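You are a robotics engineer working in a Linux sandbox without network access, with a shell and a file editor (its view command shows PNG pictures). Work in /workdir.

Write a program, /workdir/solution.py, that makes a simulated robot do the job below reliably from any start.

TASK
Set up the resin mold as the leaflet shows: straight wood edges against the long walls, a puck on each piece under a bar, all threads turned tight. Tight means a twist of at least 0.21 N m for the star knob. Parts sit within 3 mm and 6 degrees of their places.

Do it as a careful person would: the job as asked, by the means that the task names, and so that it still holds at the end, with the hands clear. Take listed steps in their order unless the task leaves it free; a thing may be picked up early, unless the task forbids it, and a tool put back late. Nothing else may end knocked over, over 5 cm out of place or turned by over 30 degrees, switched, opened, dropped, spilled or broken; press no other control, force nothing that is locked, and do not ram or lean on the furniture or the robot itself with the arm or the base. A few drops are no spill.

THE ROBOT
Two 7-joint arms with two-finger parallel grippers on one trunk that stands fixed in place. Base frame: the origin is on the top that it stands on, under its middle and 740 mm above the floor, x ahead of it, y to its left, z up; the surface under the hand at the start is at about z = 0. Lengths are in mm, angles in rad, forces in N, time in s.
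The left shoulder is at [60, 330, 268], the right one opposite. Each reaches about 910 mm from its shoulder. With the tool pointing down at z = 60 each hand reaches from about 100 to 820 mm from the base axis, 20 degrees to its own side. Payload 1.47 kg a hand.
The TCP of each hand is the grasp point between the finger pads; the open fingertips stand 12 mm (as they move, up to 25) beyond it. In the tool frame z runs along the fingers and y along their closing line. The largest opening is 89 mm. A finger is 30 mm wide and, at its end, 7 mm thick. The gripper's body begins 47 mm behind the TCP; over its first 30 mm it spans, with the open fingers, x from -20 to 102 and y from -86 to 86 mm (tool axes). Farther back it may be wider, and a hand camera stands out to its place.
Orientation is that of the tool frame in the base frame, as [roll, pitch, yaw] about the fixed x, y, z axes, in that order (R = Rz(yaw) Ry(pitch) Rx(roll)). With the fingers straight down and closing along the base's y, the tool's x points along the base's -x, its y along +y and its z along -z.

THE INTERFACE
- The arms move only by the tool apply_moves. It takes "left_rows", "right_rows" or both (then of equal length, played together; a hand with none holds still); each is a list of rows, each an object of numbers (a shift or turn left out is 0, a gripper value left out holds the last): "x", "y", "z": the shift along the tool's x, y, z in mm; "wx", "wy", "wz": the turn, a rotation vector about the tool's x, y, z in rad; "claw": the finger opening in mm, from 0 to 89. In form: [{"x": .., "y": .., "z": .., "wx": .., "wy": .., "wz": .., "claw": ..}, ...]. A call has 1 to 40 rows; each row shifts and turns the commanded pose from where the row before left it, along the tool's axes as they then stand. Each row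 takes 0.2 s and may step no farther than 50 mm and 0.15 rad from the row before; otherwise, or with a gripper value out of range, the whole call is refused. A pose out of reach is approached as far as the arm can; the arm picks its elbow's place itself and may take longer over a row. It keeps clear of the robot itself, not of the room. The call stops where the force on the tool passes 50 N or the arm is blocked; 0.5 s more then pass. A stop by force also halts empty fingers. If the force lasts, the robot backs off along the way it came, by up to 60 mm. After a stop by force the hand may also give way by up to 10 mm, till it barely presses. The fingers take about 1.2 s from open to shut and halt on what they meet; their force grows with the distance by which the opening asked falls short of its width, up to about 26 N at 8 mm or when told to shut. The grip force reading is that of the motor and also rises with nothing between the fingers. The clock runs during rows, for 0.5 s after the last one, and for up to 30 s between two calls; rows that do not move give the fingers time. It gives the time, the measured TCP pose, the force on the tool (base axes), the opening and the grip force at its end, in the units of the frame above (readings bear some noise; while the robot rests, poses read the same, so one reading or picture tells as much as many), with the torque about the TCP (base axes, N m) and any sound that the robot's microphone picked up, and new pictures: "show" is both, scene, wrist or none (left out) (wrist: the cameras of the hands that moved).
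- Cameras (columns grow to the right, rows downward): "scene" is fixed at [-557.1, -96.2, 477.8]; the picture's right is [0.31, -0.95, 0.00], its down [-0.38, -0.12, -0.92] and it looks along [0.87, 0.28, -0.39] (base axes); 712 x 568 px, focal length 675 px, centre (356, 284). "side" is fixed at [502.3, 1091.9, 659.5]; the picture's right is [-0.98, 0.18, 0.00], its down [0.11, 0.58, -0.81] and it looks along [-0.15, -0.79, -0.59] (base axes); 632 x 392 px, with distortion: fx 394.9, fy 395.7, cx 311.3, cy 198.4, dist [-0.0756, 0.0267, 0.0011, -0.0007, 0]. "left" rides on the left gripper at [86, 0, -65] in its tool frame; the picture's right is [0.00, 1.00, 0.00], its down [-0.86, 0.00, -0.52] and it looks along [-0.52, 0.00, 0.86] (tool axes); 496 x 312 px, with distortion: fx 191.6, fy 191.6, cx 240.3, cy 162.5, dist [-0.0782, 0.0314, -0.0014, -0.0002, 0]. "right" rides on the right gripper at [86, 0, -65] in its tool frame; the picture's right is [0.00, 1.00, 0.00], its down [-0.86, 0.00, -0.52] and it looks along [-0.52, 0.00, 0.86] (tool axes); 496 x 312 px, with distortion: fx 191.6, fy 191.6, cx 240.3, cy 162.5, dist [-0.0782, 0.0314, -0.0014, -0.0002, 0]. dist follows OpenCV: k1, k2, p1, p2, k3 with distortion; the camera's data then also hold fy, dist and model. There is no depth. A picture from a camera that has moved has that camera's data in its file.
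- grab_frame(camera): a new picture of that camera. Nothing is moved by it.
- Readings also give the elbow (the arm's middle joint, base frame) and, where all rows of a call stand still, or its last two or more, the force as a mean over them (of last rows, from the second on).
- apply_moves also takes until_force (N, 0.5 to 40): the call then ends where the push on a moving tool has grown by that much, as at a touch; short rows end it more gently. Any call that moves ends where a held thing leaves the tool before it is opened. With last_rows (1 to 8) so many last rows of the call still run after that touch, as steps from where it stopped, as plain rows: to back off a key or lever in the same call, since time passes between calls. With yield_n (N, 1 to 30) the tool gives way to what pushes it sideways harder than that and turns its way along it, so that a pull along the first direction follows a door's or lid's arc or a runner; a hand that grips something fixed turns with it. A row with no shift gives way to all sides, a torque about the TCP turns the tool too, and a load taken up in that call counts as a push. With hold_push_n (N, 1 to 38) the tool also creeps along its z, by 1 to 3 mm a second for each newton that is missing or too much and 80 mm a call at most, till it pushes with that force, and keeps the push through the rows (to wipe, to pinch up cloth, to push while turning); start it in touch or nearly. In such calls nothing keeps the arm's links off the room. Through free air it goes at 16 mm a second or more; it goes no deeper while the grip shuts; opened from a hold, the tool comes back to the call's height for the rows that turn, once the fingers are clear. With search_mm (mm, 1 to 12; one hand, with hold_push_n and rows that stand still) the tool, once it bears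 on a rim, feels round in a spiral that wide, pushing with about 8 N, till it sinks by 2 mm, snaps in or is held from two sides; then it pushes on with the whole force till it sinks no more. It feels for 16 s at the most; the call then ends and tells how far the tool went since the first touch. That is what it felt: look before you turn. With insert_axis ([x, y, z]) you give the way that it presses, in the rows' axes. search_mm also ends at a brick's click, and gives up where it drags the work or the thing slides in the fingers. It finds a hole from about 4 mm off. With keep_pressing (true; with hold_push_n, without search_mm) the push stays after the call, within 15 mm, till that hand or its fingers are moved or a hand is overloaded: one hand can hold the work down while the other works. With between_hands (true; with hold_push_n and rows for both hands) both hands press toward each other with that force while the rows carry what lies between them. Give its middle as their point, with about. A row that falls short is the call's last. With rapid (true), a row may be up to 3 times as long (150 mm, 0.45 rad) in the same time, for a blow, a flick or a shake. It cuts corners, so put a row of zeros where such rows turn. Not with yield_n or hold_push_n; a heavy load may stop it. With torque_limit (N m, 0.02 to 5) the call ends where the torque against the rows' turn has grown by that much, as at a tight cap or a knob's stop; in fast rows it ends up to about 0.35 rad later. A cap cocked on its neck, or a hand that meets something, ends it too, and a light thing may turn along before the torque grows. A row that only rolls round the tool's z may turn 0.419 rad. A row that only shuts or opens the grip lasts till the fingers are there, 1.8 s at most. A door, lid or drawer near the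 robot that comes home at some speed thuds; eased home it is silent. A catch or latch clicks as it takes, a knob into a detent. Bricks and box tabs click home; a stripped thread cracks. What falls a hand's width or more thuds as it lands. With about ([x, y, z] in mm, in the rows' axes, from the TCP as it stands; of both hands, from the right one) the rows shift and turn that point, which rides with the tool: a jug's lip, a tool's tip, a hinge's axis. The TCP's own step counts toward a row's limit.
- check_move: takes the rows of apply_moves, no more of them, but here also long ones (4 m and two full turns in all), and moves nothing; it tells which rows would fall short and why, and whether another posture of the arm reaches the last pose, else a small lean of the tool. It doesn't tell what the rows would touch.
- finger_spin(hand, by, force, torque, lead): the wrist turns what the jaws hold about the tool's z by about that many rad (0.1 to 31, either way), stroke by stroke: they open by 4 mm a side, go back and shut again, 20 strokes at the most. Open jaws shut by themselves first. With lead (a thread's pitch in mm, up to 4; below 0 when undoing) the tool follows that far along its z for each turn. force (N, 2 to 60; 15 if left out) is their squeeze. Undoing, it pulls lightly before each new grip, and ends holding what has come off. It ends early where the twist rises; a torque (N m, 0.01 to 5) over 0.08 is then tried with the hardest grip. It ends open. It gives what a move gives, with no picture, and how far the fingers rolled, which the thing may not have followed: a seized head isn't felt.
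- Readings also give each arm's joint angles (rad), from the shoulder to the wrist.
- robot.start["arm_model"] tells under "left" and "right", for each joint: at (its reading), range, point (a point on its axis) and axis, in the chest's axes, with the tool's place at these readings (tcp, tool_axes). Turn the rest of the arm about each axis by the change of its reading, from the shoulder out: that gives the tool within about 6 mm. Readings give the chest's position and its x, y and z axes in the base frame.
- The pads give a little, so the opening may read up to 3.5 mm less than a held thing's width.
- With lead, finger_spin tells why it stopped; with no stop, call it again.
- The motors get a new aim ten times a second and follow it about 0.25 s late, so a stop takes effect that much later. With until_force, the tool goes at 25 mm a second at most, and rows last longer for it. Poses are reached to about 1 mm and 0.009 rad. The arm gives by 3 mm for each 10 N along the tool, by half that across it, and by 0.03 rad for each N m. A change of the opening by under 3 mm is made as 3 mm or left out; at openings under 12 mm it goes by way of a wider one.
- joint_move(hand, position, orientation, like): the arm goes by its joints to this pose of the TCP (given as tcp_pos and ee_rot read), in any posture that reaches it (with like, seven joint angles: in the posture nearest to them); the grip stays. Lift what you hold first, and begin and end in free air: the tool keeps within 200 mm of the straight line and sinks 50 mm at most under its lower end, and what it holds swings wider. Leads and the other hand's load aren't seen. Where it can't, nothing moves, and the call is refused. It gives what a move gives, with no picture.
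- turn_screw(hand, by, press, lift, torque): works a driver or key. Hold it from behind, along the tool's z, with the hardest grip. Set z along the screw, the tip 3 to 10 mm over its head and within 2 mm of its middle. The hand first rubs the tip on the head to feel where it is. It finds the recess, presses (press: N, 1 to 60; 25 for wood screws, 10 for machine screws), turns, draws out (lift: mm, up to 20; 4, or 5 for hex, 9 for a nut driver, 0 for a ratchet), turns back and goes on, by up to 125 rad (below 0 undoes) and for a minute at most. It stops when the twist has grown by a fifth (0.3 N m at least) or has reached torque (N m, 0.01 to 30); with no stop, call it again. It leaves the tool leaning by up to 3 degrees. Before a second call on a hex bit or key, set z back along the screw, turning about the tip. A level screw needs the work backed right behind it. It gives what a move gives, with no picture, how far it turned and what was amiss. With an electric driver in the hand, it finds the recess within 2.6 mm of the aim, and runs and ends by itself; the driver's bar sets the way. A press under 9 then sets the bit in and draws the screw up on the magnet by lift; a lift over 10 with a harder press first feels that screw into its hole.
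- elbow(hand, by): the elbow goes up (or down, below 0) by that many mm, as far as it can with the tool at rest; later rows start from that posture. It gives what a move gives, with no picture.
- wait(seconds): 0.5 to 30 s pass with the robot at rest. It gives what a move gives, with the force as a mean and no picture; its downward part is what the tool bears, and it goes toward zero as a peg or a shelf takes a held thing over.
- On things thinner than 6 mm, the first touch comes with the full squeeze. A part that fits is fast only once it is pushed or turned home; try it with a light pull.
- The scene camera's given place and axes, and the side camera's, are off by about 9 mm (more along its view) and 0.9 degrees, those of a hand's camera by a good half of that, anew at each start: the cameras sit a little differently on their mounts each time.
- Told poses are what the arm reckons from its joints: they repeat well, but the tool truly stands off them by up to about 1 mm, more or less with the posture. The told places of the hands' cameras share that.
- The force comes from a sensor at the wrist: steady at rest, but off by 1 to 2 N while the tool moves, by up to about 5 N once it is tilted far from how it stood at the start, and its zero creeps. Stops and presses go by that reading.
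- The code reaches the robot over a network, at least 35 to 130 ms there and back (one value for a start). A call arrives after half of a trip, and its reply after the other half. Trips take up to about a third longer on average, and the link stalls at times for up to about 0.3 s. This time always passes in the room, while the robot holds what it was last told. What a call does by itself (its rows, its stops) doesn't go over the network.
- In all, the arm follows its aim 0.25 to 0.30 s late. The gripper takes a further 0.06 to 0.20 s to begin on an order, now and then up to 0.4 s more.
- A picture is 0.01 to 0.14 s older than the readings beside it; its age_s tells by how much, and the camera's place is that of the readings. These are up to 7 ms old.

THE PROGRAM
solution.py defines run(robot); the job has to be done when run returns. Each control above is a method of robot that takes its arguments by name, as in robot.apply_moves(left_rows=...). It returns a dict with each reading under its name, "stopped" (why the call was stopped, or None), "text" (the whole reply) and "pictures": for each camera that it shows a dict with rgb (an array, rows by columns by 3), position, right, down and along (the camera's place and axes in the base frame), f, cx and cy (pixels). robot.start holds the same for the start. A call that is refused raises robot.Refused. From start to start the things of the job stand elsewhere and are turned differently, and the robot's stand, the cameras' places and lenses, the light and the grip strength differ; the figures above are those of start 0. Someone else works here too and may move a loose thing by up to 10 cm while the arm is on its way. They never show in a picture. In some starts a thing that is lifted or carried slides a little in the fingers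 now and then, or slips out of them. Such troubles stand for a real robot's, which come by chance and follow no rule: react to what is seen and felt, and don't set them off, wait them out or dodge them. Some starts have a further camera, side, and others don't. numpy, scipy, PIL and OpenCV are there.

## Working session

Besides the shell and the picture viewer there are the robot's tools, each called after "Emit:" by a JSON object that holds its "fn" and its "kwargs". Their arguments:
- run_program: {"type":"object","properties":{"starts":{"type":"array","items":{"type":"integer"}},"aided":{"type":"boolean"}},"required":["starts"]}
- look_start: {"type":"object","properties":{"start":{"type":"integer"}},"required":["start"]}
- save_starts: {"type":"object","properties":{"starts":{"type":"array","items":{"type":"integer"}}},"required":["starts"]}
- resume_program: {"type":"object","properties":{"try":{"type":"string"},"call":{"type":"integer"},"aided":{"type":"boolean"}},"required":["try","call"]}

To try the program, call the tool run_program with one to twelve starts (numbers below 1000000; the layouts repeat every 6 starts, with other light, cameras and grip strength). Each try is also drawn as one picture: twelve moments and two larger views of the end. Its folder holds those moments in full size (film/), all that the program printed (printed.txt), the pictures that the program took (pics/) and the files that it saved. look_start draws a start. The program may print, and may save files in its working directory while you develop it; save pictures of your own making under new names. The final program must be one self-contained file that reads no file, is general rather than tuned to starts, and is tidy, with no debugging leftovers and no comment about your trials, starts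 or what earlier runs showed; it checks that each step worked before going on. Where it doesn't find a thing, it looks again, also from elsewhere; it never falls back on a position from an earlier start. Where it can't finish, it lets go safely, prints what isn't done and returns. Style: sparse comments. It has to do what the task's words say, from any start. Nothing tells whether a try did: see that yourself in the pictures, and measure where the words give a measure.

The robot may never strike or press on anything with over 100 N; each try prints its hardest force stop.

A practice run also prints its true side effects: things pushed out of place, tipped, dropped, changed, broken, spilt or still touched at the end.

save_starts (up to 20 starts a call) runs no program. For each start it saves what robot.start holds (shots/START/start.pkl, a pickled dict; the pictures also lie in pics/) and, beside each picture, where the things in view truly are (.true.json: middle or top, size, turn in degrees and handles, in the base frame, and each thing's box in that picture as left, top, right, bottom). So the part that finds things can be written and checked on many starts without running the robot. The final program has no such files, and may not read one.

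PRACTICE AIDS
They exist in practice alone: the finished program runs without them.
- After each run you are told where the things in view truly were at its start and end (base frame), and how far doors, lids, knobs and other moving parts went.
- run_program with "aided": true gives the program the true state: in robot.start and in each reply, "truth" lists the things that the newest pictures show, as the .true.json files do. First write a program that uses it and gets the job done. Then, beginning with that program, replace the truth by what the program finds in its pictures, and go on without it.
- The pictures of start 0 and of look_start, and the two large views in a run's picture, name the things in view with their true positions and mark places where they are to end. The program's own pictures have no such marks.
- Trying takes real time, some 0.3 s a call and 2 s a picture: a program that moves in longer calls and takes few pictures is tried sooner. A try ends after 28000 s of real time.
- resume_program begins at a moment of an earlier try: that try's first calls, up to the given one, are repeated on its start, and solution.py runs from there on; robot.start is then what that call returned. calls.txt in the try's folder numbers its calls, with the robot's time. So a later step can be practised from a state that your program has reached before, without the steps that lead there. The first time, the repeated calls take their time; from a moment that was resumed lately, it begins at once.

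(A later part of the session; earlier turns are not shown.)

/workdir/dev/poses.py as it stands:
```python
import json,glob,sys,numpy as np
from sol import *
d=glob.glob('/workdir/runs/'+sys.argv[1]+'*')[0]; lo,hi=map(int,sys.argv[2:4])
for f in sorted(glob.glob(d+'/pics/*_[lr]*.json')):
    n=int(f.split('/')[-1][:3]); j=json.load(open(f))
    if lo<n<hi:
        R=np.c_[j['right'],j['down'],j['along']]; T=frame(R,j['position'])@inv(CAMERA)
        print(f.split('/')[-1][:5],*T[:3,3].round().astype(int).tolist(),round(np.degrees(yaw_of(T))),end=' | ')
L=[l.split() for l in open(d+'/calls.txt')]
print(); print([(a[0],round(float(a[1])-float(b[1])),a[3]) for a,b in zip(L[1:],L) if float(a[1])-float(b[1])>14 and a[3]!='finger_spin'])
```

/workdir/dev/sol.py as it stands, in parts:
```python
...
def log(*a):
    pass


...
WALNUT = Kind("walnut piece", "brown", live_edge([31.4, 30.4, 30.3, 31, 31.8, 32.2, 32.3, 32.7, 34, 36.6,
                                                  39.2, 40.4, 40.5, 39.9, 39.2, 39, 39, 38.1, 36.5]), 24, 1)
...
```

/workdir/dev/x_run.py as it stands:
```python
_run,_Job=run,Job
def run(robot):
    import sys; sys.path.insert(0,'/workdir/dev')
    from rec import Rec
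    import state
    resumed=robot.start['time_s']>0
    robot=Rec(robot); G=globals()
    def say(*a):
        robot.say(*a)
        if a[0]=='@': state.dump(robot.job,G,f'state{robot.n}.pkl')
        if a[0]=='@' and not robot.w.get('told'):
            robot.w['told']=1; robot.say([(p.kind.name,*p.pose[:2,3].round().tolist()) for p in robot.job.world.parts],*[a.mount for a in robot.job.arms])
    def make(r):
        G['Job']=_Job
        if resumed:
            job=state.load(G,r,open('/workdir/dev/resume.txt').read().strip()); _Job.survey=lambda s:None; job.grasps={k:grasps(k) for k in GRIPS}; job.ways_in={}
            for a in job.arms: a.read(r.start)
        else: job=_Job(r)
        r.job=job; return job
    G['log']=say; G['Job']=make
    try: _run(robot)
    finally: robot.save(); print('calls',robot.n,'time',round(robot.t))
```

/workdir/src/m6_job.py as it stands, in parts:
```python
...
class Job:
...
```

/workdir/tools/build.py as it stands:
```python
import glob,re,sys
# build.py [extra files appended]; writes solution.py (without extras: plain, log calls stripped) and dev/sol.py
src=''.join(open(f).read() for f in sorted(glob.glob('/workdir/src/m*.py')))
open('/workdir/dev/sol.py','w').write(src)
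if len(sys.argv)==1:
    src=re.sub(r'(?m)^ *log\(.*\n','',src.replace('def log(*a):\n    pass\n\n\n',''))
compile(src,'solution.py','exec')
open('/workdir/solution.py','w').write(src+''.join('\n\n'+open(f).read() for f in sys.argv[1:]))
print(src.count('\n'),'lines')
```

```bash
cd /workdir; cat > dev/x_walls.py <<'E'
_adv=Job.advance
def advance(self,kind,slots):
    if kind is WALNUT: raise KeyboardInterrupt
    return _adv(self,kind,slots)
Job.advance=advance
_run0=run
def run(robot):
    try: _run0(robot)
    except KeyboardInterrupt: pass
E
python tools/build.py dev/x_run.py dev/x_walls.py
```

```text
2192 lines
```

Emit:
{"fn": "run_program", "kwargs": {"starts": [115]}}

```text
start 115: the program ran to its end; ended at 665 s after 315 calls; force stops 0; side effects: none; picture: runs/048_start115/film.png
truly, at the start (base frame, mm): mold base middle [384.0, 144.0, 40.0], turned -139.0 degrees; long wall middle [470.0, 461.0, 20.0], turned -103.0 degrees; long wall middle [576.0, 396.0, 20.0], turned -131.0 degrees; cross wall middle [567.0, 288.0, 20.0], turned -31.0 degrees; cross wall middle [611.0, 233.0, 20.0], turned -38.0 degrees; cross wall middle [765.0, 348.0, 20.0], turned -21.0 degrees; walnut piece middle [92.0, 153.0, 12.0], turned -150.0 degrees; red puck middle [253.0, -223.0, 8.0], turned -141.0 degrees; walnut piece middle [143.0, 53.0, 12.0], turned -167.0 degrees; red puck middle [114.0, -189.0, 8.0], turned -150.0 degrees; maple piece middle [200.0, -10.0, 12.0], turned -134.0 degrees; red puck middle [328.0, -230.0, 8.0], turned -121.0 degrees; maple piece middle [69.0, -112.0, 12.0], turned -131.0 degrees; red puck middle [136.0, -280.0, 8.0], turned -151.0 degrees; clamp bar middle [227.0, -69.0, 5.0], turned -45.0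 degrees; clamp bar middle [262.0, -118.0, 5.0], turned -47.0 degrees
truly, at the end (base frame, mm): mold base middle [384.0, 145.0, 40.0], turned -139.0 degrees; long wall middle [339.0, 196.0, 35.0], turned -139.0 degrees; long wall middle [429.0, 93.0, 35.0], turned 41.0 degrees; cross wall middle [385.0, 144.0, 35.0], turned -139.0 degrees; cross wall middle [301.0, 70.0, 35.0], turned -139.0 degrees; cross wall middle [467.0, 219.0, 35.0], turned -139.0 degrees; walnut piece middle [92.0, 153.0, 12.0], turned -150.0 degrees; red puck middle [253.0, -223.0, 8.0], turned -141.0 degrees; walnut piece middle [143.0, 53.0, 12.0], turned -167.0 degrees; red puck middle [114.0, -189.0, 8.0], turned -150.0 degrees; maple piece middle [200.0, -10.0, 12.0], turned -134.0 degrees; red puck middle [328.0, -230.0, 8.0], turned -121.0 degrees; maple piece middle [69.0, -112.0, 12.0], turned -131.0 degrees; red puck middle [136.0, -280.0, 8.0], turned -151.0 degrees; clamp bar middle [227.0, -69.0, 5.0], turned -45.0 degrees; clamp bar middle [262.0, -118.0, 5.0], turned -47.0 degrees
Trying again: the cross wall slipped out
Trying again: the cross wall slipped out
Trying again: the cross wall slipped out
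calls 315 time 665
```

```bash
cd /workdir; head -c 9000 runs/048_start115/log.txt | cut -c1-200
```

```text
c39 p17 fingers left -0.05
c39 p17 fingers right -0.15
c50 p22 @
c50 p22 [('long wall', 471.0, 460.0), ('puck', 253.0, -224.0), ('clamp bar', 261.0, -119.0), ('star knob', 260.0, 237.0), ('star knob', 351.0, 303.0), ('star knob', 292.0, 281.0), ('long wall', 577.0,
c50 p22 long wall left [471 460] -> [339 194] slot 0.00 1.70 2.00 [0.3 0.26 -0.59 2.39 0.27 0.56 -2.29] [0.53 -0.18 -0.09 2.81 -0.03 0.51 -1.95]
c61 p25 held [-1.3 0.1 0.3|-0 -0 0] 114 [-1.6 0.1 0.5|-0 5 0] 121
c61 p25 base [0.1 -0.7 -0.2|-0 0 -4] 89 [0.72 0.42]
c61 p25 off [0.3 -1.1 -0.0|-2 0 -5]
c64 p26 held [-0.2 -0.0 0.1|0 1 1] 120 [-0.4 -0.0 0.2|0 5 0] 121
c64 p26 base [0.1 -0.2 -0.1|-0 -0 -1] 84 [0.75 0.44]
c64 p26 off [-0.7 -0.1 -0.0|4 -7 3]
c66 p26 left -0.18
c69 p27 base [-0.3 0.2 -0.3|0 0 1] 388 [0.42 0.15]
c69 p27 free z [-0.3 -0.3 -1.4|0 9 -1]
c69 p27 left at [-0.0 -0.3 0.0|0 0 -1] 236 [0.93 0.94]
c69 p27 @
c69 p27 long wall left [577 395] -> [428 92] slot 0.50 1.80 1.80 [-0.2 0.47 0.06 1.98 -0.04 0.69 -2.41] [0.3 0.19 0.3 2.38 -0.1 0.59 1.39]
c82 p30 held [-0.3 0.0 -0.1|-0 0 2] 108 [-1.0 0.1 -0.9|-0 10 2] 112
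c82 p30 base [-0.8 0.3 0.0|-0 -0 -6] 133 [0.49 0.5]
c82 p30 off [-2.7 0.5 -0.0|-2 -0 -4]
c85 p31 held [-0.1 0.0 -0.1|-0 1 1] 115 [-0.6 0.0 -0.6|-0 9 1] 112
c85 p31 base [-0.1 0.2 0.1|-0 -0 -1] 122 [0.49 0.51]
c85 p31 off [1.7 -1.1 0.0|-2 -1 -6]
c87 p31 left 62.62
c88 p31 left 62.62
c90 p32 held [-0.1 -0.0 -0.1|0 1 1] 112 [-0.6 0.0 -0.5|-0 8 0] 113
c90 p32 base [0.0 0.1 0.1|-0 -0 0] 123 [0.5 0.5]
c90 p32 off [-0.1 -0.4 -0.0|-0 -2 1]
c92 p32 left 63.39
c93 p32 left 62.89
c95 p33 held [-0.1 0.0 -0.0|-0 1 1] 117 [-0.6 0.0 -0.4|-0 8 1] 116
c95 p33 base [0.0 -0.0 0.1|-0 -0 0] 125 [0.51 0.5]
c95 p33 off [1.0 1.0 0.0|6 1 0]
c97 p33 left 0.36
c100 p34 base [-0.4 -0.3 -0.1|-0 -0 2] 366 [0.33 0.31]
c100 p34 free z [0.0 0.1 -1.4|0 6 -2]
c100 p34 left at [0.4 0.1 0.0|0 0 -2] 232 [0.86 0.94]
c100 p34 @
c100 p34 cross wall left [568 287] -> [385 144] slot 0.00 1.60 1.60 [0.06 0.41 0.03 2.08 -0.02 0.65 1.13] [0.44 0.02 0.08 2.59 -0 0.53 -0.34]
c112 p37 held [0.1 -0.0 -0.1|0 -0 0] 45 [-0.0 0.0 -0.2|-0 1 -0] 44
c112 p37 base [1.1 0.5 -0.5|-0 -0 7] 451 [0.16 0.24]
c112 p37 off [-1.5 -3.0 0.0|0 0 11]
c115 p38 held [-0.1 -0.0 -0.0|0 0 -0] 40 [-0.9 0.0 -0.9|-0 10 -1] 40
c115 p38 base [-0.0 0.2 -0.5|-1 -1 0] 396 [0.16 0.2]
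c115 p38 off [0.4 -0.2 0.0|-1 -0 1]
c117 p38 left 38.65
c118 p38 left 38.15
c120 p39 held [-0.0 0.0 -0.1|-0 0 -0] 40 [-0.7 0.0 -1.0|-0 8 -0] 40
c120 p39 base [-0.2 0.4 -0.5|-1 -0 1] 416 [0.15 0.25]
c120 p39 off [-0.5 0.7 -0.0|-1 -0 1]
c122 p39 left 38.20
c123 p39 left 37.80
c125 p40 held [0.0 0.0 -0.1|0 -0 -0] 41 [-0.4 0.0 -0.7|-0 4 -0] 40
c125 p40 base [0.1 -0.0 -0.2|-1 -0 -0] 413 [0.16 0.26]
c125 p40 off [1.0 1.4 0.0|-0 -5 3]
c127 p40 left -0.00
c130 p41 base [-0.1 -0.1 -0.3|-0 -1 3] 529 [0.14 0.27]
c130 p41 free z [0.2 0.6 -1.2|-0 12 3]
c130 p41 left at [-0.0 0.6 0.0|0 0 3] 89 [1 1]
c130 p41 @
c130 p41 cross wall left [611 231] -> [300 69] slot 0.00 1.90 1.50 [0.18 0.54 -0 1.86 0 0.74 1.08] [0.65 -0.04 0.17 2.66 0.01 0.52 -0.04]
c140 p43 trouble the cross wall slipped out
c144 p44 base [0.1 -0.6 0.1|0 -0 -0] 441 [0.17 0.34] 441 439 440
c146 p45 @
c148 p46 traces cross wall [611.7 233.5] 475
c150 p47 traces cross wall [602.3 237.2] 290
c152 p48 traces cross wall [597 234.5] 255
c152 p48 rests True [0.77 0.1 1.31] [1 0 0]
c152 p48 rests False [1.31 0.23 1.31] [-0.03 -0.17 0.04]
c152 p48 free 0 1.31 False
c152 p48 found cross wall [600.3 238 6] [0 -1 0] 0.96 [1.34 0.02 0.03]
c152 p48 cross wall left [584 249] -> [590 297] spot 2.00 2.60 2.80 [-0.14 0.94 0.08 1.31 0.52 1.46 -2.46] [-1.92 -0.6 1.91 2.44 2.08 0.84 1.01] [0 1 0] [1 0 0] [-0.71 -0.71 0] [6.85 23.35 20]
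c163 p50 trouble the cross wall slipped out
c167 p51 base [0.0 -0.2 0.0|0 -0 0] 450 [0.18 0.34] 449 450 450
c169 p52 @
c171 p53 traces cross wall [559.9 290.9] 455
c173 p54 traces cross wall [632.2 354.7] 355
c175 p55 traces cross wall [639.7 361.2] 245
c175 p55 rests True [0.7 -0.03 1.37] [1 0 0]
c175 p55 rests False [1.37 0.21 1.37] [0.01 0.07 -0]
c175 p55 free 0 1.37 False
c175 p55 found cross wall [639.5 361.5 6] [0 -1 0] 1.09 [1.4 0.02 0.03]
c175 p55 cross wall left [657 352] -> [590 297] spot 2.00 1.90 4.40 [0.26 0.61 -0.12 1.94 -1.21 0.73 2.26] [1.22 0.6 -1.23 2.44 2.08 0.84 1.01] [0 1 0] [1 0 0] [-0.71 -0.71 0] [6.85 23.35 20]
c187 p58 held [-0.0 -0.1 0.1|0 0 0] 64 [-0.7 -1.9 0.0|0 1 1] 65
c190 p58 left 1.19
c193 p59 @
c193 p59 cross wall left [570 261] -> [580 280] spot 0.30 2.30 2.70 [-0.14 0.78 -0.04 1.47 0.6 1.49 0.64] [0.96 0.6 -0.94 2.36 2.18 0.77 -2.26] [1 0 0] [0 0 1] [-0.71 0 -0.71] [7.49 0 29.99]
c207 p62 held [-0.4 -0.0 0.1|0 -0 0] 50 [-1.0 -0.0 -0.6|0 -5 -0] 52
c210 p62 left -1.28
c213 p63 @
c213 p63 cross wall left [582 278] -> [468 218] slot 0.00 1.90 1.70 [0.21 0.45 -0.12 2.02 0.08 0.68 -0.48] [-0.05 0.16 0.31 2.41 -0.09 0.58 -0.52]
c223 p65 trouble the cross wall slipped out
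c227 p66 base [-0.3 0.1 -0.0|-0 -0 -1] 446 [0.17 0.33] 446 444 444
c229 p67 @
c231 p68 traces cross wall [583.1 278.2] 466
c233 p69 traces cross wall [573.7 264.8] 257
c235 p70 traces cross wall [560.6 260.1] 214
c235 p70 rests True [0.51 0.02 1.31] [1 0 0]
c235 p70 rests False [1.31 0.26 1.31] [0.01 -0.59 0.01]
c235 p70 free 0 1.31 False
c235 p70 found cross wall [572 263.9 6] [0 -1 0] -0.56 [1.34 0.02 0.04]
c235 p70 cross wall left [561 247] -> [597 270] spot 2.00 2.70 2.20 [0.58 0.42 -0.51 2.34 2.17 0.58 -2.45] [-0.17 0.81 -0.02 1.41 0.58 1.52 0.64] [0 1 0] [1 0 0] [-0.71 -0.71 0] [6.85 23.35 20]
c247 p73 held [0.1 -0.1 0.6|0 0 0] 25 [-0.6 -4.5 -0.1|-0 -1 6] 53
c250 p73 left 0.19
c253 p74 @
c253 p74 cross wall left [597 272] -> [580 280] spot 1.30 2.70 3.50 [-1.9 -0.63 1.88 2.42 2.06 0.86 -2.09] [0.18 0.36 -0.15 2.32 2.17 0.46 0.6] [1 0 0] [0 0 1] [-0.71 0 -0.71] [14.56 0 34.99]
c268 p77 held [0.0 0.0 0.0|-0 -0 -0] 0 [-0.7 0.0 0.5|0 -11 0] 8
c271 p77 left -0.34
c274 p78 @
c274 p78 cross wall left [578 282] -> [300 70] slot 0.00 1.80 1.70 [0.02 0.44 0.07 2.04 -0.05 0.67 -0.39] [0.84 -0.04 -0.01 2.66 -0 0.52 -0.03]
c286 p81 held [-0.7 0.0 0.1|-0 -0 -0] 38 [-1.9 0.0 -1.1|0 13 -0] 46
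c286 p81 base [-0.1 0.9 -0.3|-0 -1 1] 408 [0.19 0.31]
c286 p81 off [-0.6 -0.7 0.0|-4 2 7]
c289 p82 held [-0.6 0.0 0.1|-0 0 0] 40 [-1.0 0.0 -0.1|-0 1 0] 42
c289 p82 base [-0.2 0.3 -0.2|-0 -0 -1] 271 [0.23 0.34]
c289 p82 off [-0.2 0.2 -0.0|-4 0 -6]
c291 p82 left 0.30
c294 p83 base [0.2 -0.3 -0.5|-0 -1 1] 497 [0.17 0.31]
c294 p83 free z [0.6 0.2 -1.6|-0 29 -7]
c294 p83 left at [0.0 0.2 0.0|0 0 -6] 91 [1 1]
c294 p83 @
c294 p83 cross wall left [766 347] -> [469 217] slot 1.00 4.00 1.50 [0.05 0.98 0.01 1.11 -0.31 0.99 1.42] [0.35 0.07 -0.09 2.59 0.52 0.31 -1.07]
c307 p86 held [0.7 0.0 0.0|-0 0 -0] 43 [-0.2 0.1 0.9|-0 34 -2] 50
c307 p86 base [-0.2 -0.4 0.2|-0 -0 1] 366 [0.26 0.27]
c307 p86 off [1.5 -1.7 0.4|-4 -4 2]
c310 p87 held [-0.0 0.0 -0.0|-0 0 0] 37 [-1.5 0.0 0.6|-0 25 -1] 47
c310 p87 base [-0.5 0.1 0.2|-0 -0 -0] 244 [0.29 0.22]
c310 p87 off [-0.4 0.8 -0.1|3 1 1]
c312 p87 left -0.34
c315 p88 base [0.7 -0.1 0.2|-0 -0 0] 468 [0.22 0.27]
c315 p88 free z [0.0 -0.3 -0.6|-0 0 1]
c315 p88 left at [0.0 -0.3 0.0|0 0 1] 96 [1 1]
c315 p88 @
```

```bash
cd /workdir; python tools/build.py; cp solution.py final_v7.py; diff final_v6.py final_v7.py; grep -c "log(" solution.py; grep -n "log(" solution.py | head; python -m pyflakes solution.py 2>/dev/null | head
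```

```text
2168 lines
1947c1947,1948
<             seen = max(fits, key=lambda f: f[1])[0]
---
>             seen, count = max(fits, key=lambda f: f[1])
>             level = fit_pose([view], kind, expected, [0.5, 0.3, 0.3, 0, 0.002, 0.004], (3, 2), "all", pads)[1]
1949c1950
<             if abs(pitch) < 0.03:
---
>             if abs(pitch) < 0.03 or count < 1.35 * level:
1
395:        self.colours = colour_masks(np.log(smooth / arm.green))
```

Emit:
{"fn": "run_program", "kwargs": {"starts": [119,120,121,122,123,124]}}

```text
start 119: the program ran to its end; ended at 1299 s after 591 calls; force stops 0; side effects: none; picture: runs/049_start119/film.png
truly, at the start (base frame, mm): mold base middle [380.0, 162.0, 40.0], turned -133.0 degrees; long wall middle [518.0, 485.0, 20.0], turned -118.0 degrees; long wall middle [581.0, 412.0, 20.0], turned -137.0 degrees; cross wall middle [567.0, 301.0, 20.0], turned -37.0 degrees; cross wall middle [579.0, 166.0, 20.0], turned -57.0 degrees; cross wall middle [694.0, 309.0, 20.0], turned -62.0 degrees; walnut piece middle [81.0, 147.0, 12.0], turned -117.0 degrees; red puck middle [161.0, -155.0, 8.0], turned -140.0 degrees; walnut piece middle [146.0, 39.0, 12.0], turned -147.0 degrees; red puck middle [96.0, -212.0, 8.0], turned -113.0 degrees; maple piece middle [224.0, 13.0, 12.0], turned -142.0 degrees; red puck middle [263.0, -261.0, 8.0], turned -102.0 degrees; maple piece middle [77.0, -117.0, 12.0], turned -120.0 degrees; red puck middle [206.0, -283.0, 8.0], turned -113.0 degrees; clamp bar middle [242.0, -68.0, 5.0], turned -37.0 degrees; clamp bar middle [346.0, -83.0, 5.0], turned -50.0 degrees
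truly, at the end (base frame, mm): mold base middle [379.0, 162.0, 40.0], turned -133.0 degrees; long wall middle [429.0, 115.0, 35.0], turned 47.0 degrees; long wall middle [329.0, 207.0, 35.0], turned -133.0 degrees; cross wall middle [379.0, 161.0, 35.0], turned -133.0 degrees; cross wall middle [456.0, 243.0, 35.0], turned -133.0 degrees; cross wall middle [302.0, 80.0, 35.0], turned -133.0 degrees; walnut piece middle [313.0, 145.0, 27.0], turned -133.0 degrees; red puck middle [447.0, 174.0, 47.0], turned 27.0 degrees; walnut piece middle [390.0, 227.0, 27.0], turned -133.0 degrees; red puck middle [312.0, 148.0, 47.0], turned 85.0 degrees; maple piece middle [367.0, 94.0, 27.0], turned 47.0 degrees; red puck middle [389.0, 229.0, 47.0], turned 95.0 degrees; maple piece middle [444.0, 176.0, 27.0], turned 47.0 degrees; red puck middle [370.0, 93.0, 47.0], turned -126.0 degrees; clamp bar middle [417.0, 202.0, 60.0], turned -133.0 degrees; clamp bar middle [341.0, 120.0, 60.0], turned 47.0 degrees
The mold is set up.

start 120: the program ran to its end; ended at 1501 s after 653 calls; force stops 0; side effects: none; picture: runs/049_start120/film.png
truly, at the start (base frame, mm): mold base middle [388.0, 201.0, 40.0], turned -129.0 degrees; long wall middle [524.0, 534.0, 20.0], turned -112.0 degrees; long wall middle [573.0, 452.0, 20.0], turned -135.0 degrees; cross wall middle [576.0, 360.0, 20.0], turned -60.0 degrees; cross wall middle [615.0, 318.0, 20.0], turned -57.0 degrees; cross wall middle [772.0, 396.0, 20.0], turned -14.0 degrees; walnut piece middle [139.0, 281.0, 12.0], turned -133.0 degrees; red puck middle [289.0, -127.0, 8.0], turned -123.0 degrees; walnut piece middle [80.0, 147.0, 12.0], turned -121.0 degrees; red puck middle [46.0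, -141.0, 8.0], turned -111.0 degrees; maple piece middle [186.0, 60.0, 12.0], turned -142.0 degrees; red puck middle [228.0, -180.0, 8.0], turned -121.0 degrees; maple piece middle [89.0, -43.0, 12.0], turned -138.0 degrees; red puck middle [306.0, -202.0, 8.0], turned -142.0 degrees; clamp bar middle [237.0, -8.0, 5.0], turned -51.0 degrees; clamp bar middle [273.0, -42.0, 5.0], turned -45.0 degrees
truly, at the end (base frame, mm): mold base middle [387.0, 200.0, 40.0], turned -128.0 degrees; long wall middle [441.0, 158.0, 35.0], turned 52.0 degrees; long wall middle [333.0, 242.0, 35.0], turned -129.0 degrees; cross wall middle [457.0, 288.0, 35.0], turned -128.0 degrees; cross wall middle [387.0, 200.0, 35.0], turned -128.0 degrees; cross wall middle [318.0, 112.0, 35.0], turned -129.0 degrees; walnut piece middle [392.0, 267.0, 27.0], turned -129.0 degrees; red puck middle [391.0, 269.0, 47.0], turned 78.0 degrees; walnut piece middle [322.0, 179.0, 27.0], turned -129.0 degrees; red puck middle [384.0, 131.0, 47.0], turned 1.0 degrees; maple piece middle [381.0, 133.0, 27.0], turned 52.0 degrees; red puck middle [454.0, 219.0, 47.0], turned -68.0 degrees; maple piece middle [451.0, 220.0, 27.0], turned 52.0 degrees; red puck middle [321.0, 181.0, 47.0], turned -61.0 degrees; clamp bar middle [353.0, 156.0, 60.0], turned 52.0 degrees; clamp bar middle [422.0, 244.0, 60.0], turned 52.0 degrees
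Trying again: the right arm did not arrive: stopped in row 7 (right hand): the force on the tool changed by as much as was asked; the commanded pose now lies on the row's line, as far along as the tool got
Trying again: the right arm cannot go on: it found no way there; nothing moved
The mold is set up.

start 121: the program ran to its end; ended at 1419 s after 646 calls; force stops 0; side effects: none; picture: runs/049_start121/film.png
truly, at the start (base frame, mm): mold base middle [384.0, 144.0, 40.0], turned -139.0 degrees; long wall middle [470.0, 461.0, 20.0], turned -103.0 degrees; long wall middle [576.0, 396.0, 20.0], turned -131.0 degrees; cross wall middle [567.0, 288.0, 20.0], turned -31.0 degrees; cross wall middle [611.0, 233.0, 20.0], turned -38.0 degrees; cross wall middle [765.0, 348.0, 20.0], turned -21.0 degrees; walnut piece middle [92.0, 153.0, 12.0], turned -150.0 degrees; red puck middle [253.0, -223.0, 8.0], turned -141.0 degrees; walnut piece middle [143.0, 53.0, 12.0], turned -167.0 degrees; red puck middle [114.0, -189.0, 8.0], turned -150.0 degrees; maple piece middle [200.0, -10.0, 12.0], turned -134.0 degrees; red puck middle [328.0, -230.0, 8.0], turned -121.0 degrees; maple piece middle [69.0, -112.0, 12.0], turned -131.0 degrees; red puck middle [136.0, -280.0, 8.0], turned -151.0 degrees; clamp bar middle [227.0, -69.0, 5.0], turned -45.0 degrees; clamp bar middle [262.0, -118.0, 5.0], turned -47.0 degrees
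truly, at the end (base frame, mm): mold base middle [385.0, 145.0, 40.0], turned -139.0 degrees; long wall middle [340.0, 196.0, 35.0], turned -139.0 degrees; long wall middle [430.0, 94.0, 35.0], turned 42.0 degrees; cross wall middle [386.0, 145.0, 35.0], turned -139.0 degrees; cross wall middle [300.0, 71.0, 35.0], turned -139.0 degrees; cross wall middle [470.0, 219.0, 35.0], turned -139.0 degrees; walnut piece middle [317.0, 136.0, 27.0], turned -139.0 degrees; red puck middle [316.0, 139.0, 47.0], turned 110.0 degrees; walnut piece middle [403.0, 210.0, 27.0], turned -139.0 degrees; red puck middle [453.0, 153.0, 47.0], turned -139.0 degrees; maple piece middle [367.0, 80.0, 27.0], turned 42.0 degrees; red puck middle [369.0, 78.0, 47.0], turned 101.0 degrees; maple piece middle [452.0, 154.0, 27.0], turned 42.0 degrees; red puck middle [401.0, 212.0, 47.0], turned 100.0 degrees; clamp bar middle [428.0, 182.0, 60.0], turned 41.0 degrees; clamp bar middle [343.0, 108.0, 60.0], turned 41.0 degrees
The mold is set up.

start 122: the program ran to its end; ended at 1469 s after 670 calls; force stops 0; side effects: none; picture: runs/049_start122/film.png
truly, at the start (base frame, mm): mold base middle [371.0, 217.0, 40.0], turned -137.0 degrees; long wall middle [525.0, 508.0, 20.0], turned -150.0 degrees; long wall middle [598.0, 484.0, 20.0], turned -134.0 degrees; cross wall middle [554.0, 381.0, 20.0], turned -46.0 degrees; cross wall middle [629.0, 331.0, 20.0], turned -54.0 degrees; cross wall middle [706.0, 505.0, 20.0], turned -49.0 degrees; walnut piece middle [137.0, 189.0, 12.0], turned -133.0 degrees; red puck middle [297.0, -109.0, 8.0], turned -169.0 degrees; walnut piece middle [33.0, 186.0, 12.0], turned -120.0 degrees; red puck middle [106.0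, -127.0, 8.0], turned -166.0 degrees; maple piece middle [187.0, 61.0, 12.0], turned -134.0 degrees; red puck middle [272.0, -153.0, 8.0], turned -133.0 degrees; maple piece middle [83.0, -69.0, 12.0], turned -132.0 degrees; red puck middle [189.0, -144.0, 8.0], turned -160.0 degrees; clamp bar middle [247.0, -8.0, 5.0], turned -47.0 degrees; clamp bar middle [273.0, -42.0, 5.0], turned -45.0 degrees
truly, at the end (base frame, mm): mold base middle [370.0, 215.0, 40.0], turned -138.0 degrees; long wall middle [324.0, 265.0, 35.0], turned -138.0 degrees; long wall middle [416.0, 164.0, 35.0], turned 42.0 degrees; cross wall middle [453.0, 290.0, 35.0], turned 42.0 degrees; cross wall middle [370.0, 215.0, 35.0], turned 43.0 degrees; cross wall middle [287.0, 139.0, 35.0], turned -137.0 degrees; walnut piece middle [303.0, 204.0, 27.0], turned -138.0 degrees; red puck middle [302.0, 205.0, 47.0], turned -6.0 degrees; walnut piece middle [386.0, 279.0, 27.0], turned -138.0 degrees; red puck middle [438.0, 223.0, 47.0], turned -2.0 degrees; maple piece middle [354.0, 149.0, 27.0], turned 43.0 degrees; red puck middle [356.0, 146.0, 47.0], turned 60.0 degrees; maple piece middle [436.0, 224.0, 27.0], turned 42.0 degrees; red puck middle [386.0, 281.0, 47.0], turned 33.0 degrees; clamp bar middle [412.0, 252.0, 60.0], turned 43.0 degrees; clamp bar middle [329.0, 176.0, 60.0], turned 43.0 degrees
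The mold is set up.

start 123: the program ran to its end; ended at 1322 s after 577 calls; force stops 0; side effects: none; picture: runs/049_start123/film.png
truly, at the start (base frame, mm): mold base middle [440.0, -156.0, 40.0], turned -40.0 degrees; long wall middle [119.0, -5.0, 20.0], turned -50.0 degrees; long wall middle [159.0, 48.0, 20.0], turned -49.0 degrees; cross wall middle [271.0, 5.0, 20.0], turned 45.0 degrees; cross wall middle [267.0, 59.0, 20.0], turned 42.0 degrees; cross wall middle [159.0, 116.0, 20.0], turned 50.0 degrees; walnut piece middle [432.0, -466.0, 12.0], turned -46.0 degrees; red puck middle [804.0, -346.0, 8.0], turned -61.0 degrees; walnut piece middle [616.0, -542.0, 12.0], turned -7.0 degrees; red puck middle [785.0, -500.0, 8.0], turned -17.0 degrees; maple piece middle [563.0, -375.0, 12.0], turned -45.0 degrees; red puck middle [730.0, -431.0, 8.0], turned -10.0 degrees; maple piece middle [664.0, -462.0, 12.0], turned -49.0 degrees; red puck middle [868.0, -420.0, 8.0], turned -33.0 degrees; clamp bar middle [647.0, -344.0, 5.0], turned 35.0 degrees; clamp bar middle [691.0, -285.0, 5.0], turned 48.0 degrees
truly, at the end (base frame, mm): mold base middle [440.0, -155.0, 40.0], turned -40.0 degrees; long wall middle [396.0, -206.0, 35.0], turned -41.0 degrees; long wall middle [485.0, -103.0, 35.0], turned 140.0 degrees; cross wall middle [526.0, -227.0, 35.0], turned -41.0 degrees; cross wall middle [440.0, -154.0, 35.0], turned -41.0 degrees; cross wall middle [355.0, -81.0, 35.0], turned 139.0 degrees; walnut piece middle [374.0, -146.0, 27.0], turned -41.0 degrees; red puck middle [508.0, -161.0, 47.0], turned -11.0 degrees; walnut piece middle [459.0, -220.0, 27.0], turned -41.0 degrees; red puck middle [457.0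, -221.0, 47.0], turned -148.0 degrees; maple piece middle [507.0, -163.0, 27.0], turned 140.0 degrees; red puck middle [424.0, -87.0, 47.0], turned 69.0 degrees; maple piece middle [422.0, -90.0, 27.0], turned 140.0 degrees; red puck middle [371.0, -148.0, 47.0], turned -164.0 degrees; clamp bar middle [398.0, -118.0, 60.0], turned 139.0 degrees; clamp bar middle [483.0, -191.0, 60.0], turned 139.0 degrees
The mold is set up.

start 124: the program ran to its end; ended at 1461 s after 649 calls; force stops 0; side effects: none; picture: runs/049_start124/film.png
truly, at the start (base frame, mm): mold base middle [374.0, 197.0, 40.0], turned -134.0 degrees; long wall middle [498.0, 518.0, 20.0], turned -154.0 degrees; long wall middle [590.0, 477.0, 20.0], turned -133.0 degrees; cross wall middle [556.0, 374.0, 20.0], turned -43.0 degrees; cross wall middle [655.0, 332.0, 20.0], turned -60.0 degrees; cross wall middle [744.0, 455.0, 20.0], turned -61.0 degrees; walnut piece middle [143.0, 178.0, 12.0], turned -155.0 degrees; red puck middle [203.0, -180.0, 8.0], turned -119.0 degrees; walnut piece middle [24.0, 116.0, 12.0], turned -137.0 degrees; red puck middle [26.0, -94.0, 8.0], turned -157.0 degrees; maple piece middle [213.0, 59.0, 12.0], turned -134.0 degrees; red puck middle [324.0, -125.0, 8.0], turned -111.0 degrees; maple piece middle [101.0, -29.0, 12.0], turned -133.0 degrees; red puck middle [77.0, -146.0, 8.0], turned -106.0 degrees; clamp bar middle [229.0, -12.0, 5.0], turned -36.0 degrees; clamp bar middle [280.0, -64.0, 5.0], turned -44.0 degrees
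truly, at the end (base frame, mm): mold base middle [375.0, 197.0, 40.0], turned -135.0 degrees; long wall middle [327.0, 245.0, 35.0], turned -135.0 degrees; long wall middle [424.0, 149.0, 35.0], turned 45.0 degrees; cross wall middle [454.0, 277.0, 35.0], turned -135.0 degrees; cross wall middle [375.0, 197.0, 35.0], turned -134.0 degrees; cross wall middle [296.0, 117.0, 35.0], turned -135.0 degrees; walnut piece middle [309.0, 183.0, 27.0], turned -135.0 degrees; red puck middle [365.0, 129.0, 47.0], turned -104.0 degrees; walnut piece middle [388.0, 262.0, 27.0], turned -135.0 degrees; red puck middle [307.0, 185.0, 47.0], turned -172.0 degrees; maple piece middle [362.0, 131.0, 27.0], turned 45.0 degrees; red puck middle [387.0, 265.0, 47.0], turned 54.0 degrees; maple piece middle [441.0, 210.0, 27.0], turned 45.0 degrees; red puck middle [444.0, 208.0, 47.0], turned 59.0 degrees; clamp bar middle [415.0, 236.0, 60.0], turned 46.0 degrees; clamp bar middle [336.0, 157.0, 60.0], turned -135.0 degrees
Trying again: the maple piece slipped out
The mold is set up.
```

```bash
cd /workdir; cat > dev/ends49.txt <<'E'
119 379 162 -133 L 429 115 47 329 207 -133 C 379 161 -133 456 243 -133 302 80 -133 W 313 145 -133 390 227 -133 M 367 94 47 444 176 47 P 447 174 312 148 389 229 370 93 B 417 202 -133 341 120 47
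120 387 200 -128.4 L 441 158 52 333 242 -129 C 457 288 -128 387 200 -128 318 112 -129 W 392 267 -129 322 179 -129 M 381 133 52 451 220 52 P 391 269 384 131 454 219 321 181 B 353 156 52 422 244 52
121 385 145 -139 L 340 196 -139 430 94 42 C 386 145 -139 300 71 -139 470 219 -139 W 317 136 -139 403 210 -139 M 367 80 42 452 154 42 P 316 139 453 153 369 78 401 212 B 428 182 41 343 108 41
122 370 215 -137.6 L 324 265 -138 416 164 42 C 453 290 42 370 215 43 287 139 -137 W 303 204 -138 386 279 -138 M 354 149 43 436 224 42 P 302 205 438 223 356 146 386 281 B 412 252 43 329 176 43
123 440 -155 -40.4 L 396 -206 -41 485 -103 140 C 526 -227 -41 440 -154 -41 355 -81 139 W 374 -146 -41 459 -220 -41 M 507 -163 140 422 -90 140 P 508 -161 457 -221 424 -87 371 -148 B 398 -118 139 483 -191 139
124 375 197 -134.6 L 327 245 -135 424 149 45 C 454 277 -135 375 197 -134 296 117 -135 W 309 183 -135 388 262 -135 M 362 131 45 441 210 45 P 365 129 307 185 387 265 444 208 B 415 236 46 336 157 -135
E
cat dev/ends49.txt >> dev/ends.txt; python tools/chk2.py < dev/ends49.txt | head -6; python tools/chk3.py < dev/ends49.txt | head -6; cd dev; python poses.py 049_start120 170 420
```

```text
119 15 L 1.1 C 0.6 W 1.4 M 1.6 P 1.3 B 0.8 | [1.1 0.1] [ 1.6 -0.1] [-0.   1.2] [0.5 1.2] [-0.3  0.4] [0.2 0.3]
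120 15 L 0.8 C 0.5 W 1.1 M 1.1 P 0.8 B 0.4 | [0.8 0.3] [ 0.5 -0.9] [-0.6  0.3] [-0.2  0.7] [-0.1 -0.3] [0.2 0.2]
121 15 L 0.6 C 0.9 W 1.4 M 0.7 P 1.5 B 0.6 | [-0.3 -0.4] [ 0.4 -0.5] [ 0.  -0.1] [-0.4 -1.5] [ 0.1 -1. ] [ 0.3 -0.2]
122 15 L 0.4 C 0.4 W 1.1 M 1.0 P 1.6 B 0.9 | [ 1.  -0.2] [0.1 0.1] [-0.4  1.5] [ 0.2 -0.6] [0.9 1.2] [0.7 1.2]
123 15 L 0.3 C 0.8 W 0.8 M 0.5 P 1.0 B 0.2 | [-0.  -0.4] [ 0.  -0.5] [-1.  -0.2] [-0.4  0.7] [-0.2  0.4] [-0.5 -0.9]
124 15 L 0.5 C 0.6 W 1.0 M 0.6 P 1.1 B 0.7 | [ 0.3 -0. ] [ 0.1 -0.6] [-0.8  0.4] [-0.4  1. ] [ 0.4 -0.2] [-0.6  0.4]
119 W 0.4 0.2 M 0.2 0.4
120 W 0.4 -0.2 M -0.0 1.2
121 W 0.4 -0.4 M 0.3 0.4
122 W 0.9 0.5 M 0.4 0.1
123 W 0.7 -0.1 M 0.6 0.7
124 W 0.9 0.3 M 0.3 0.9
172_l 315 116 150 -38 | 175_l 316 117 105 -39 | 181_l 315 117 150 -39 | 187_r 71 132 139 59 | 191_r 71 133 70 59 | 198_r 329 155 139 51 | 201_r 328 156 95 52 | 204_r 328 156 85 52 | 208_r 329 156 140 52 | 213_r 308 179 134 51 | 220_r 308 178 135 51 | 226_r 104 222 135 -43 | 235_r 361 187 241 30 | 250_r 361 187 241 30 | 252_r 188 172 191 150 | 255_r 177 212 143 -60 | 261_r 160 181 160 150 | 266_r 192 244 143 30 | 274_r 110 191 142 48 | 278_r 111 193 75 48 | 284_r 396 243 142 51 | 287_r 397 242 97 51 | 291_r 397 243 88 51 | 294_r 397 242 88 51 | 297_r 397 242 87 51 | 301_r 397 243 143 51 | 304_r 375 264 137 51 | 312_r 375 264 137 51 | 315_r 172 49 139 38 | 319_r 172 50 71 38 | 326_r 377 160 139 -129 | 329_r 379 159 95 -129 | 332_r 378 158 86 -129 | 336_r 378 159 140 -129 | 340_r 398 136 134 51 | 348_r 398 138 134 51 | 351_r 121 -16 143 42 | 355_r 119 -15 74 42 | 361_r 202 70 143 0 | 368_r 202 71 143 0 | 374_l 142 73 140 0 | 378_l 142 71 71 0 | 383_l 449 246 139 -129 | 387_l 449 245 94 -129 | 390_l 448 245 85 -129 | 394_l 448 245 140 -129 | 397_l 469 223 134 -129 |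 404_l 469 223 135 -129 | 410_l 229 -174 136 -90 | 414_l 229 -174 67 -90 | 
[('8', 22, 'joint_move'), ('23', 15, 'joint_move'), ('218', 30, 'joint_move')]
```

View /workdir/runs/049_start120/film.png

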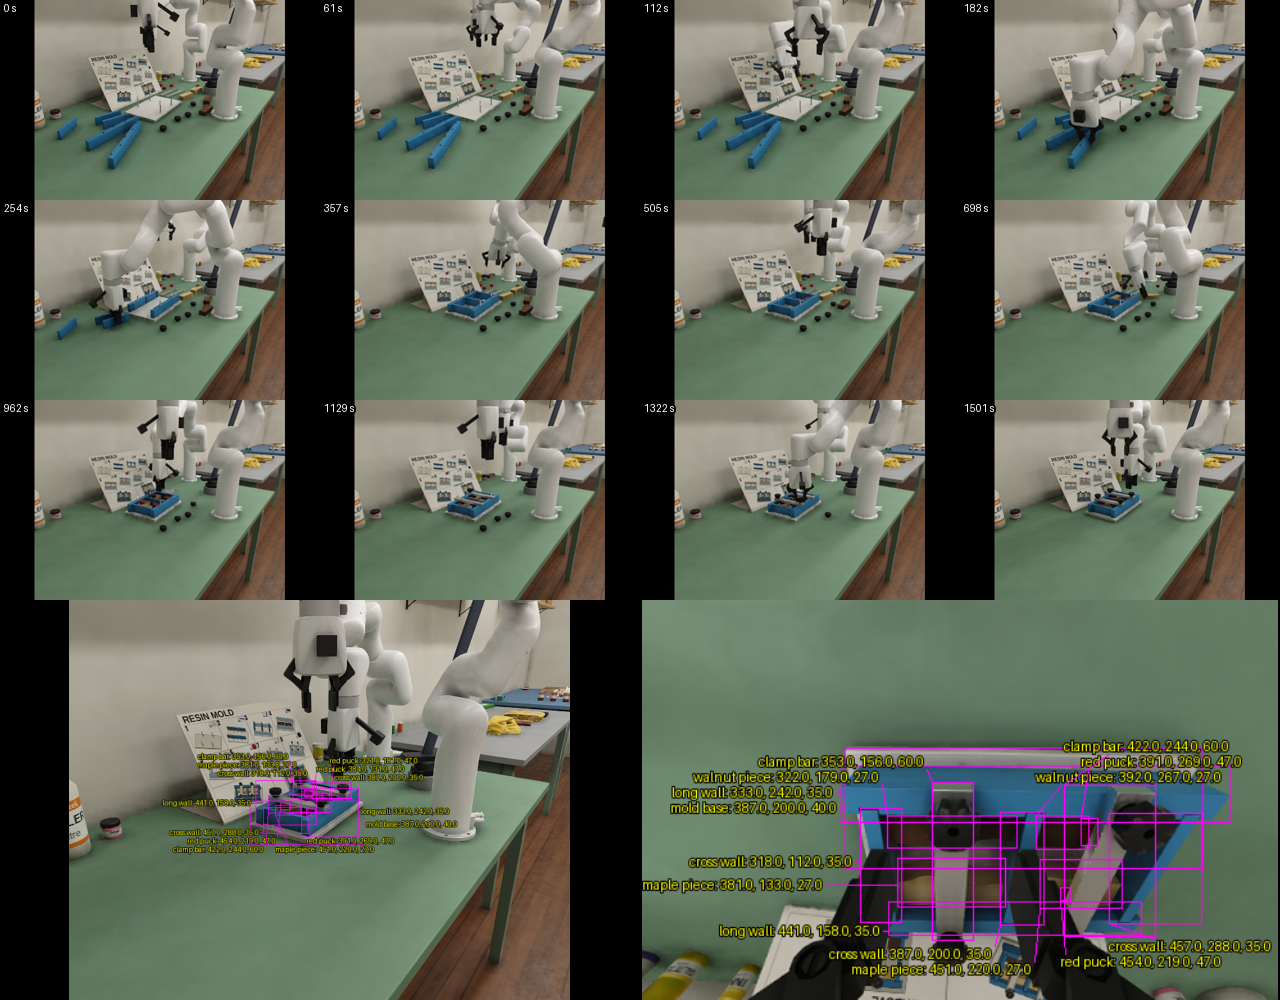

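```bash
cd /workdir; cmp solution.py final_v7.py && echo same
```

```text
same
```

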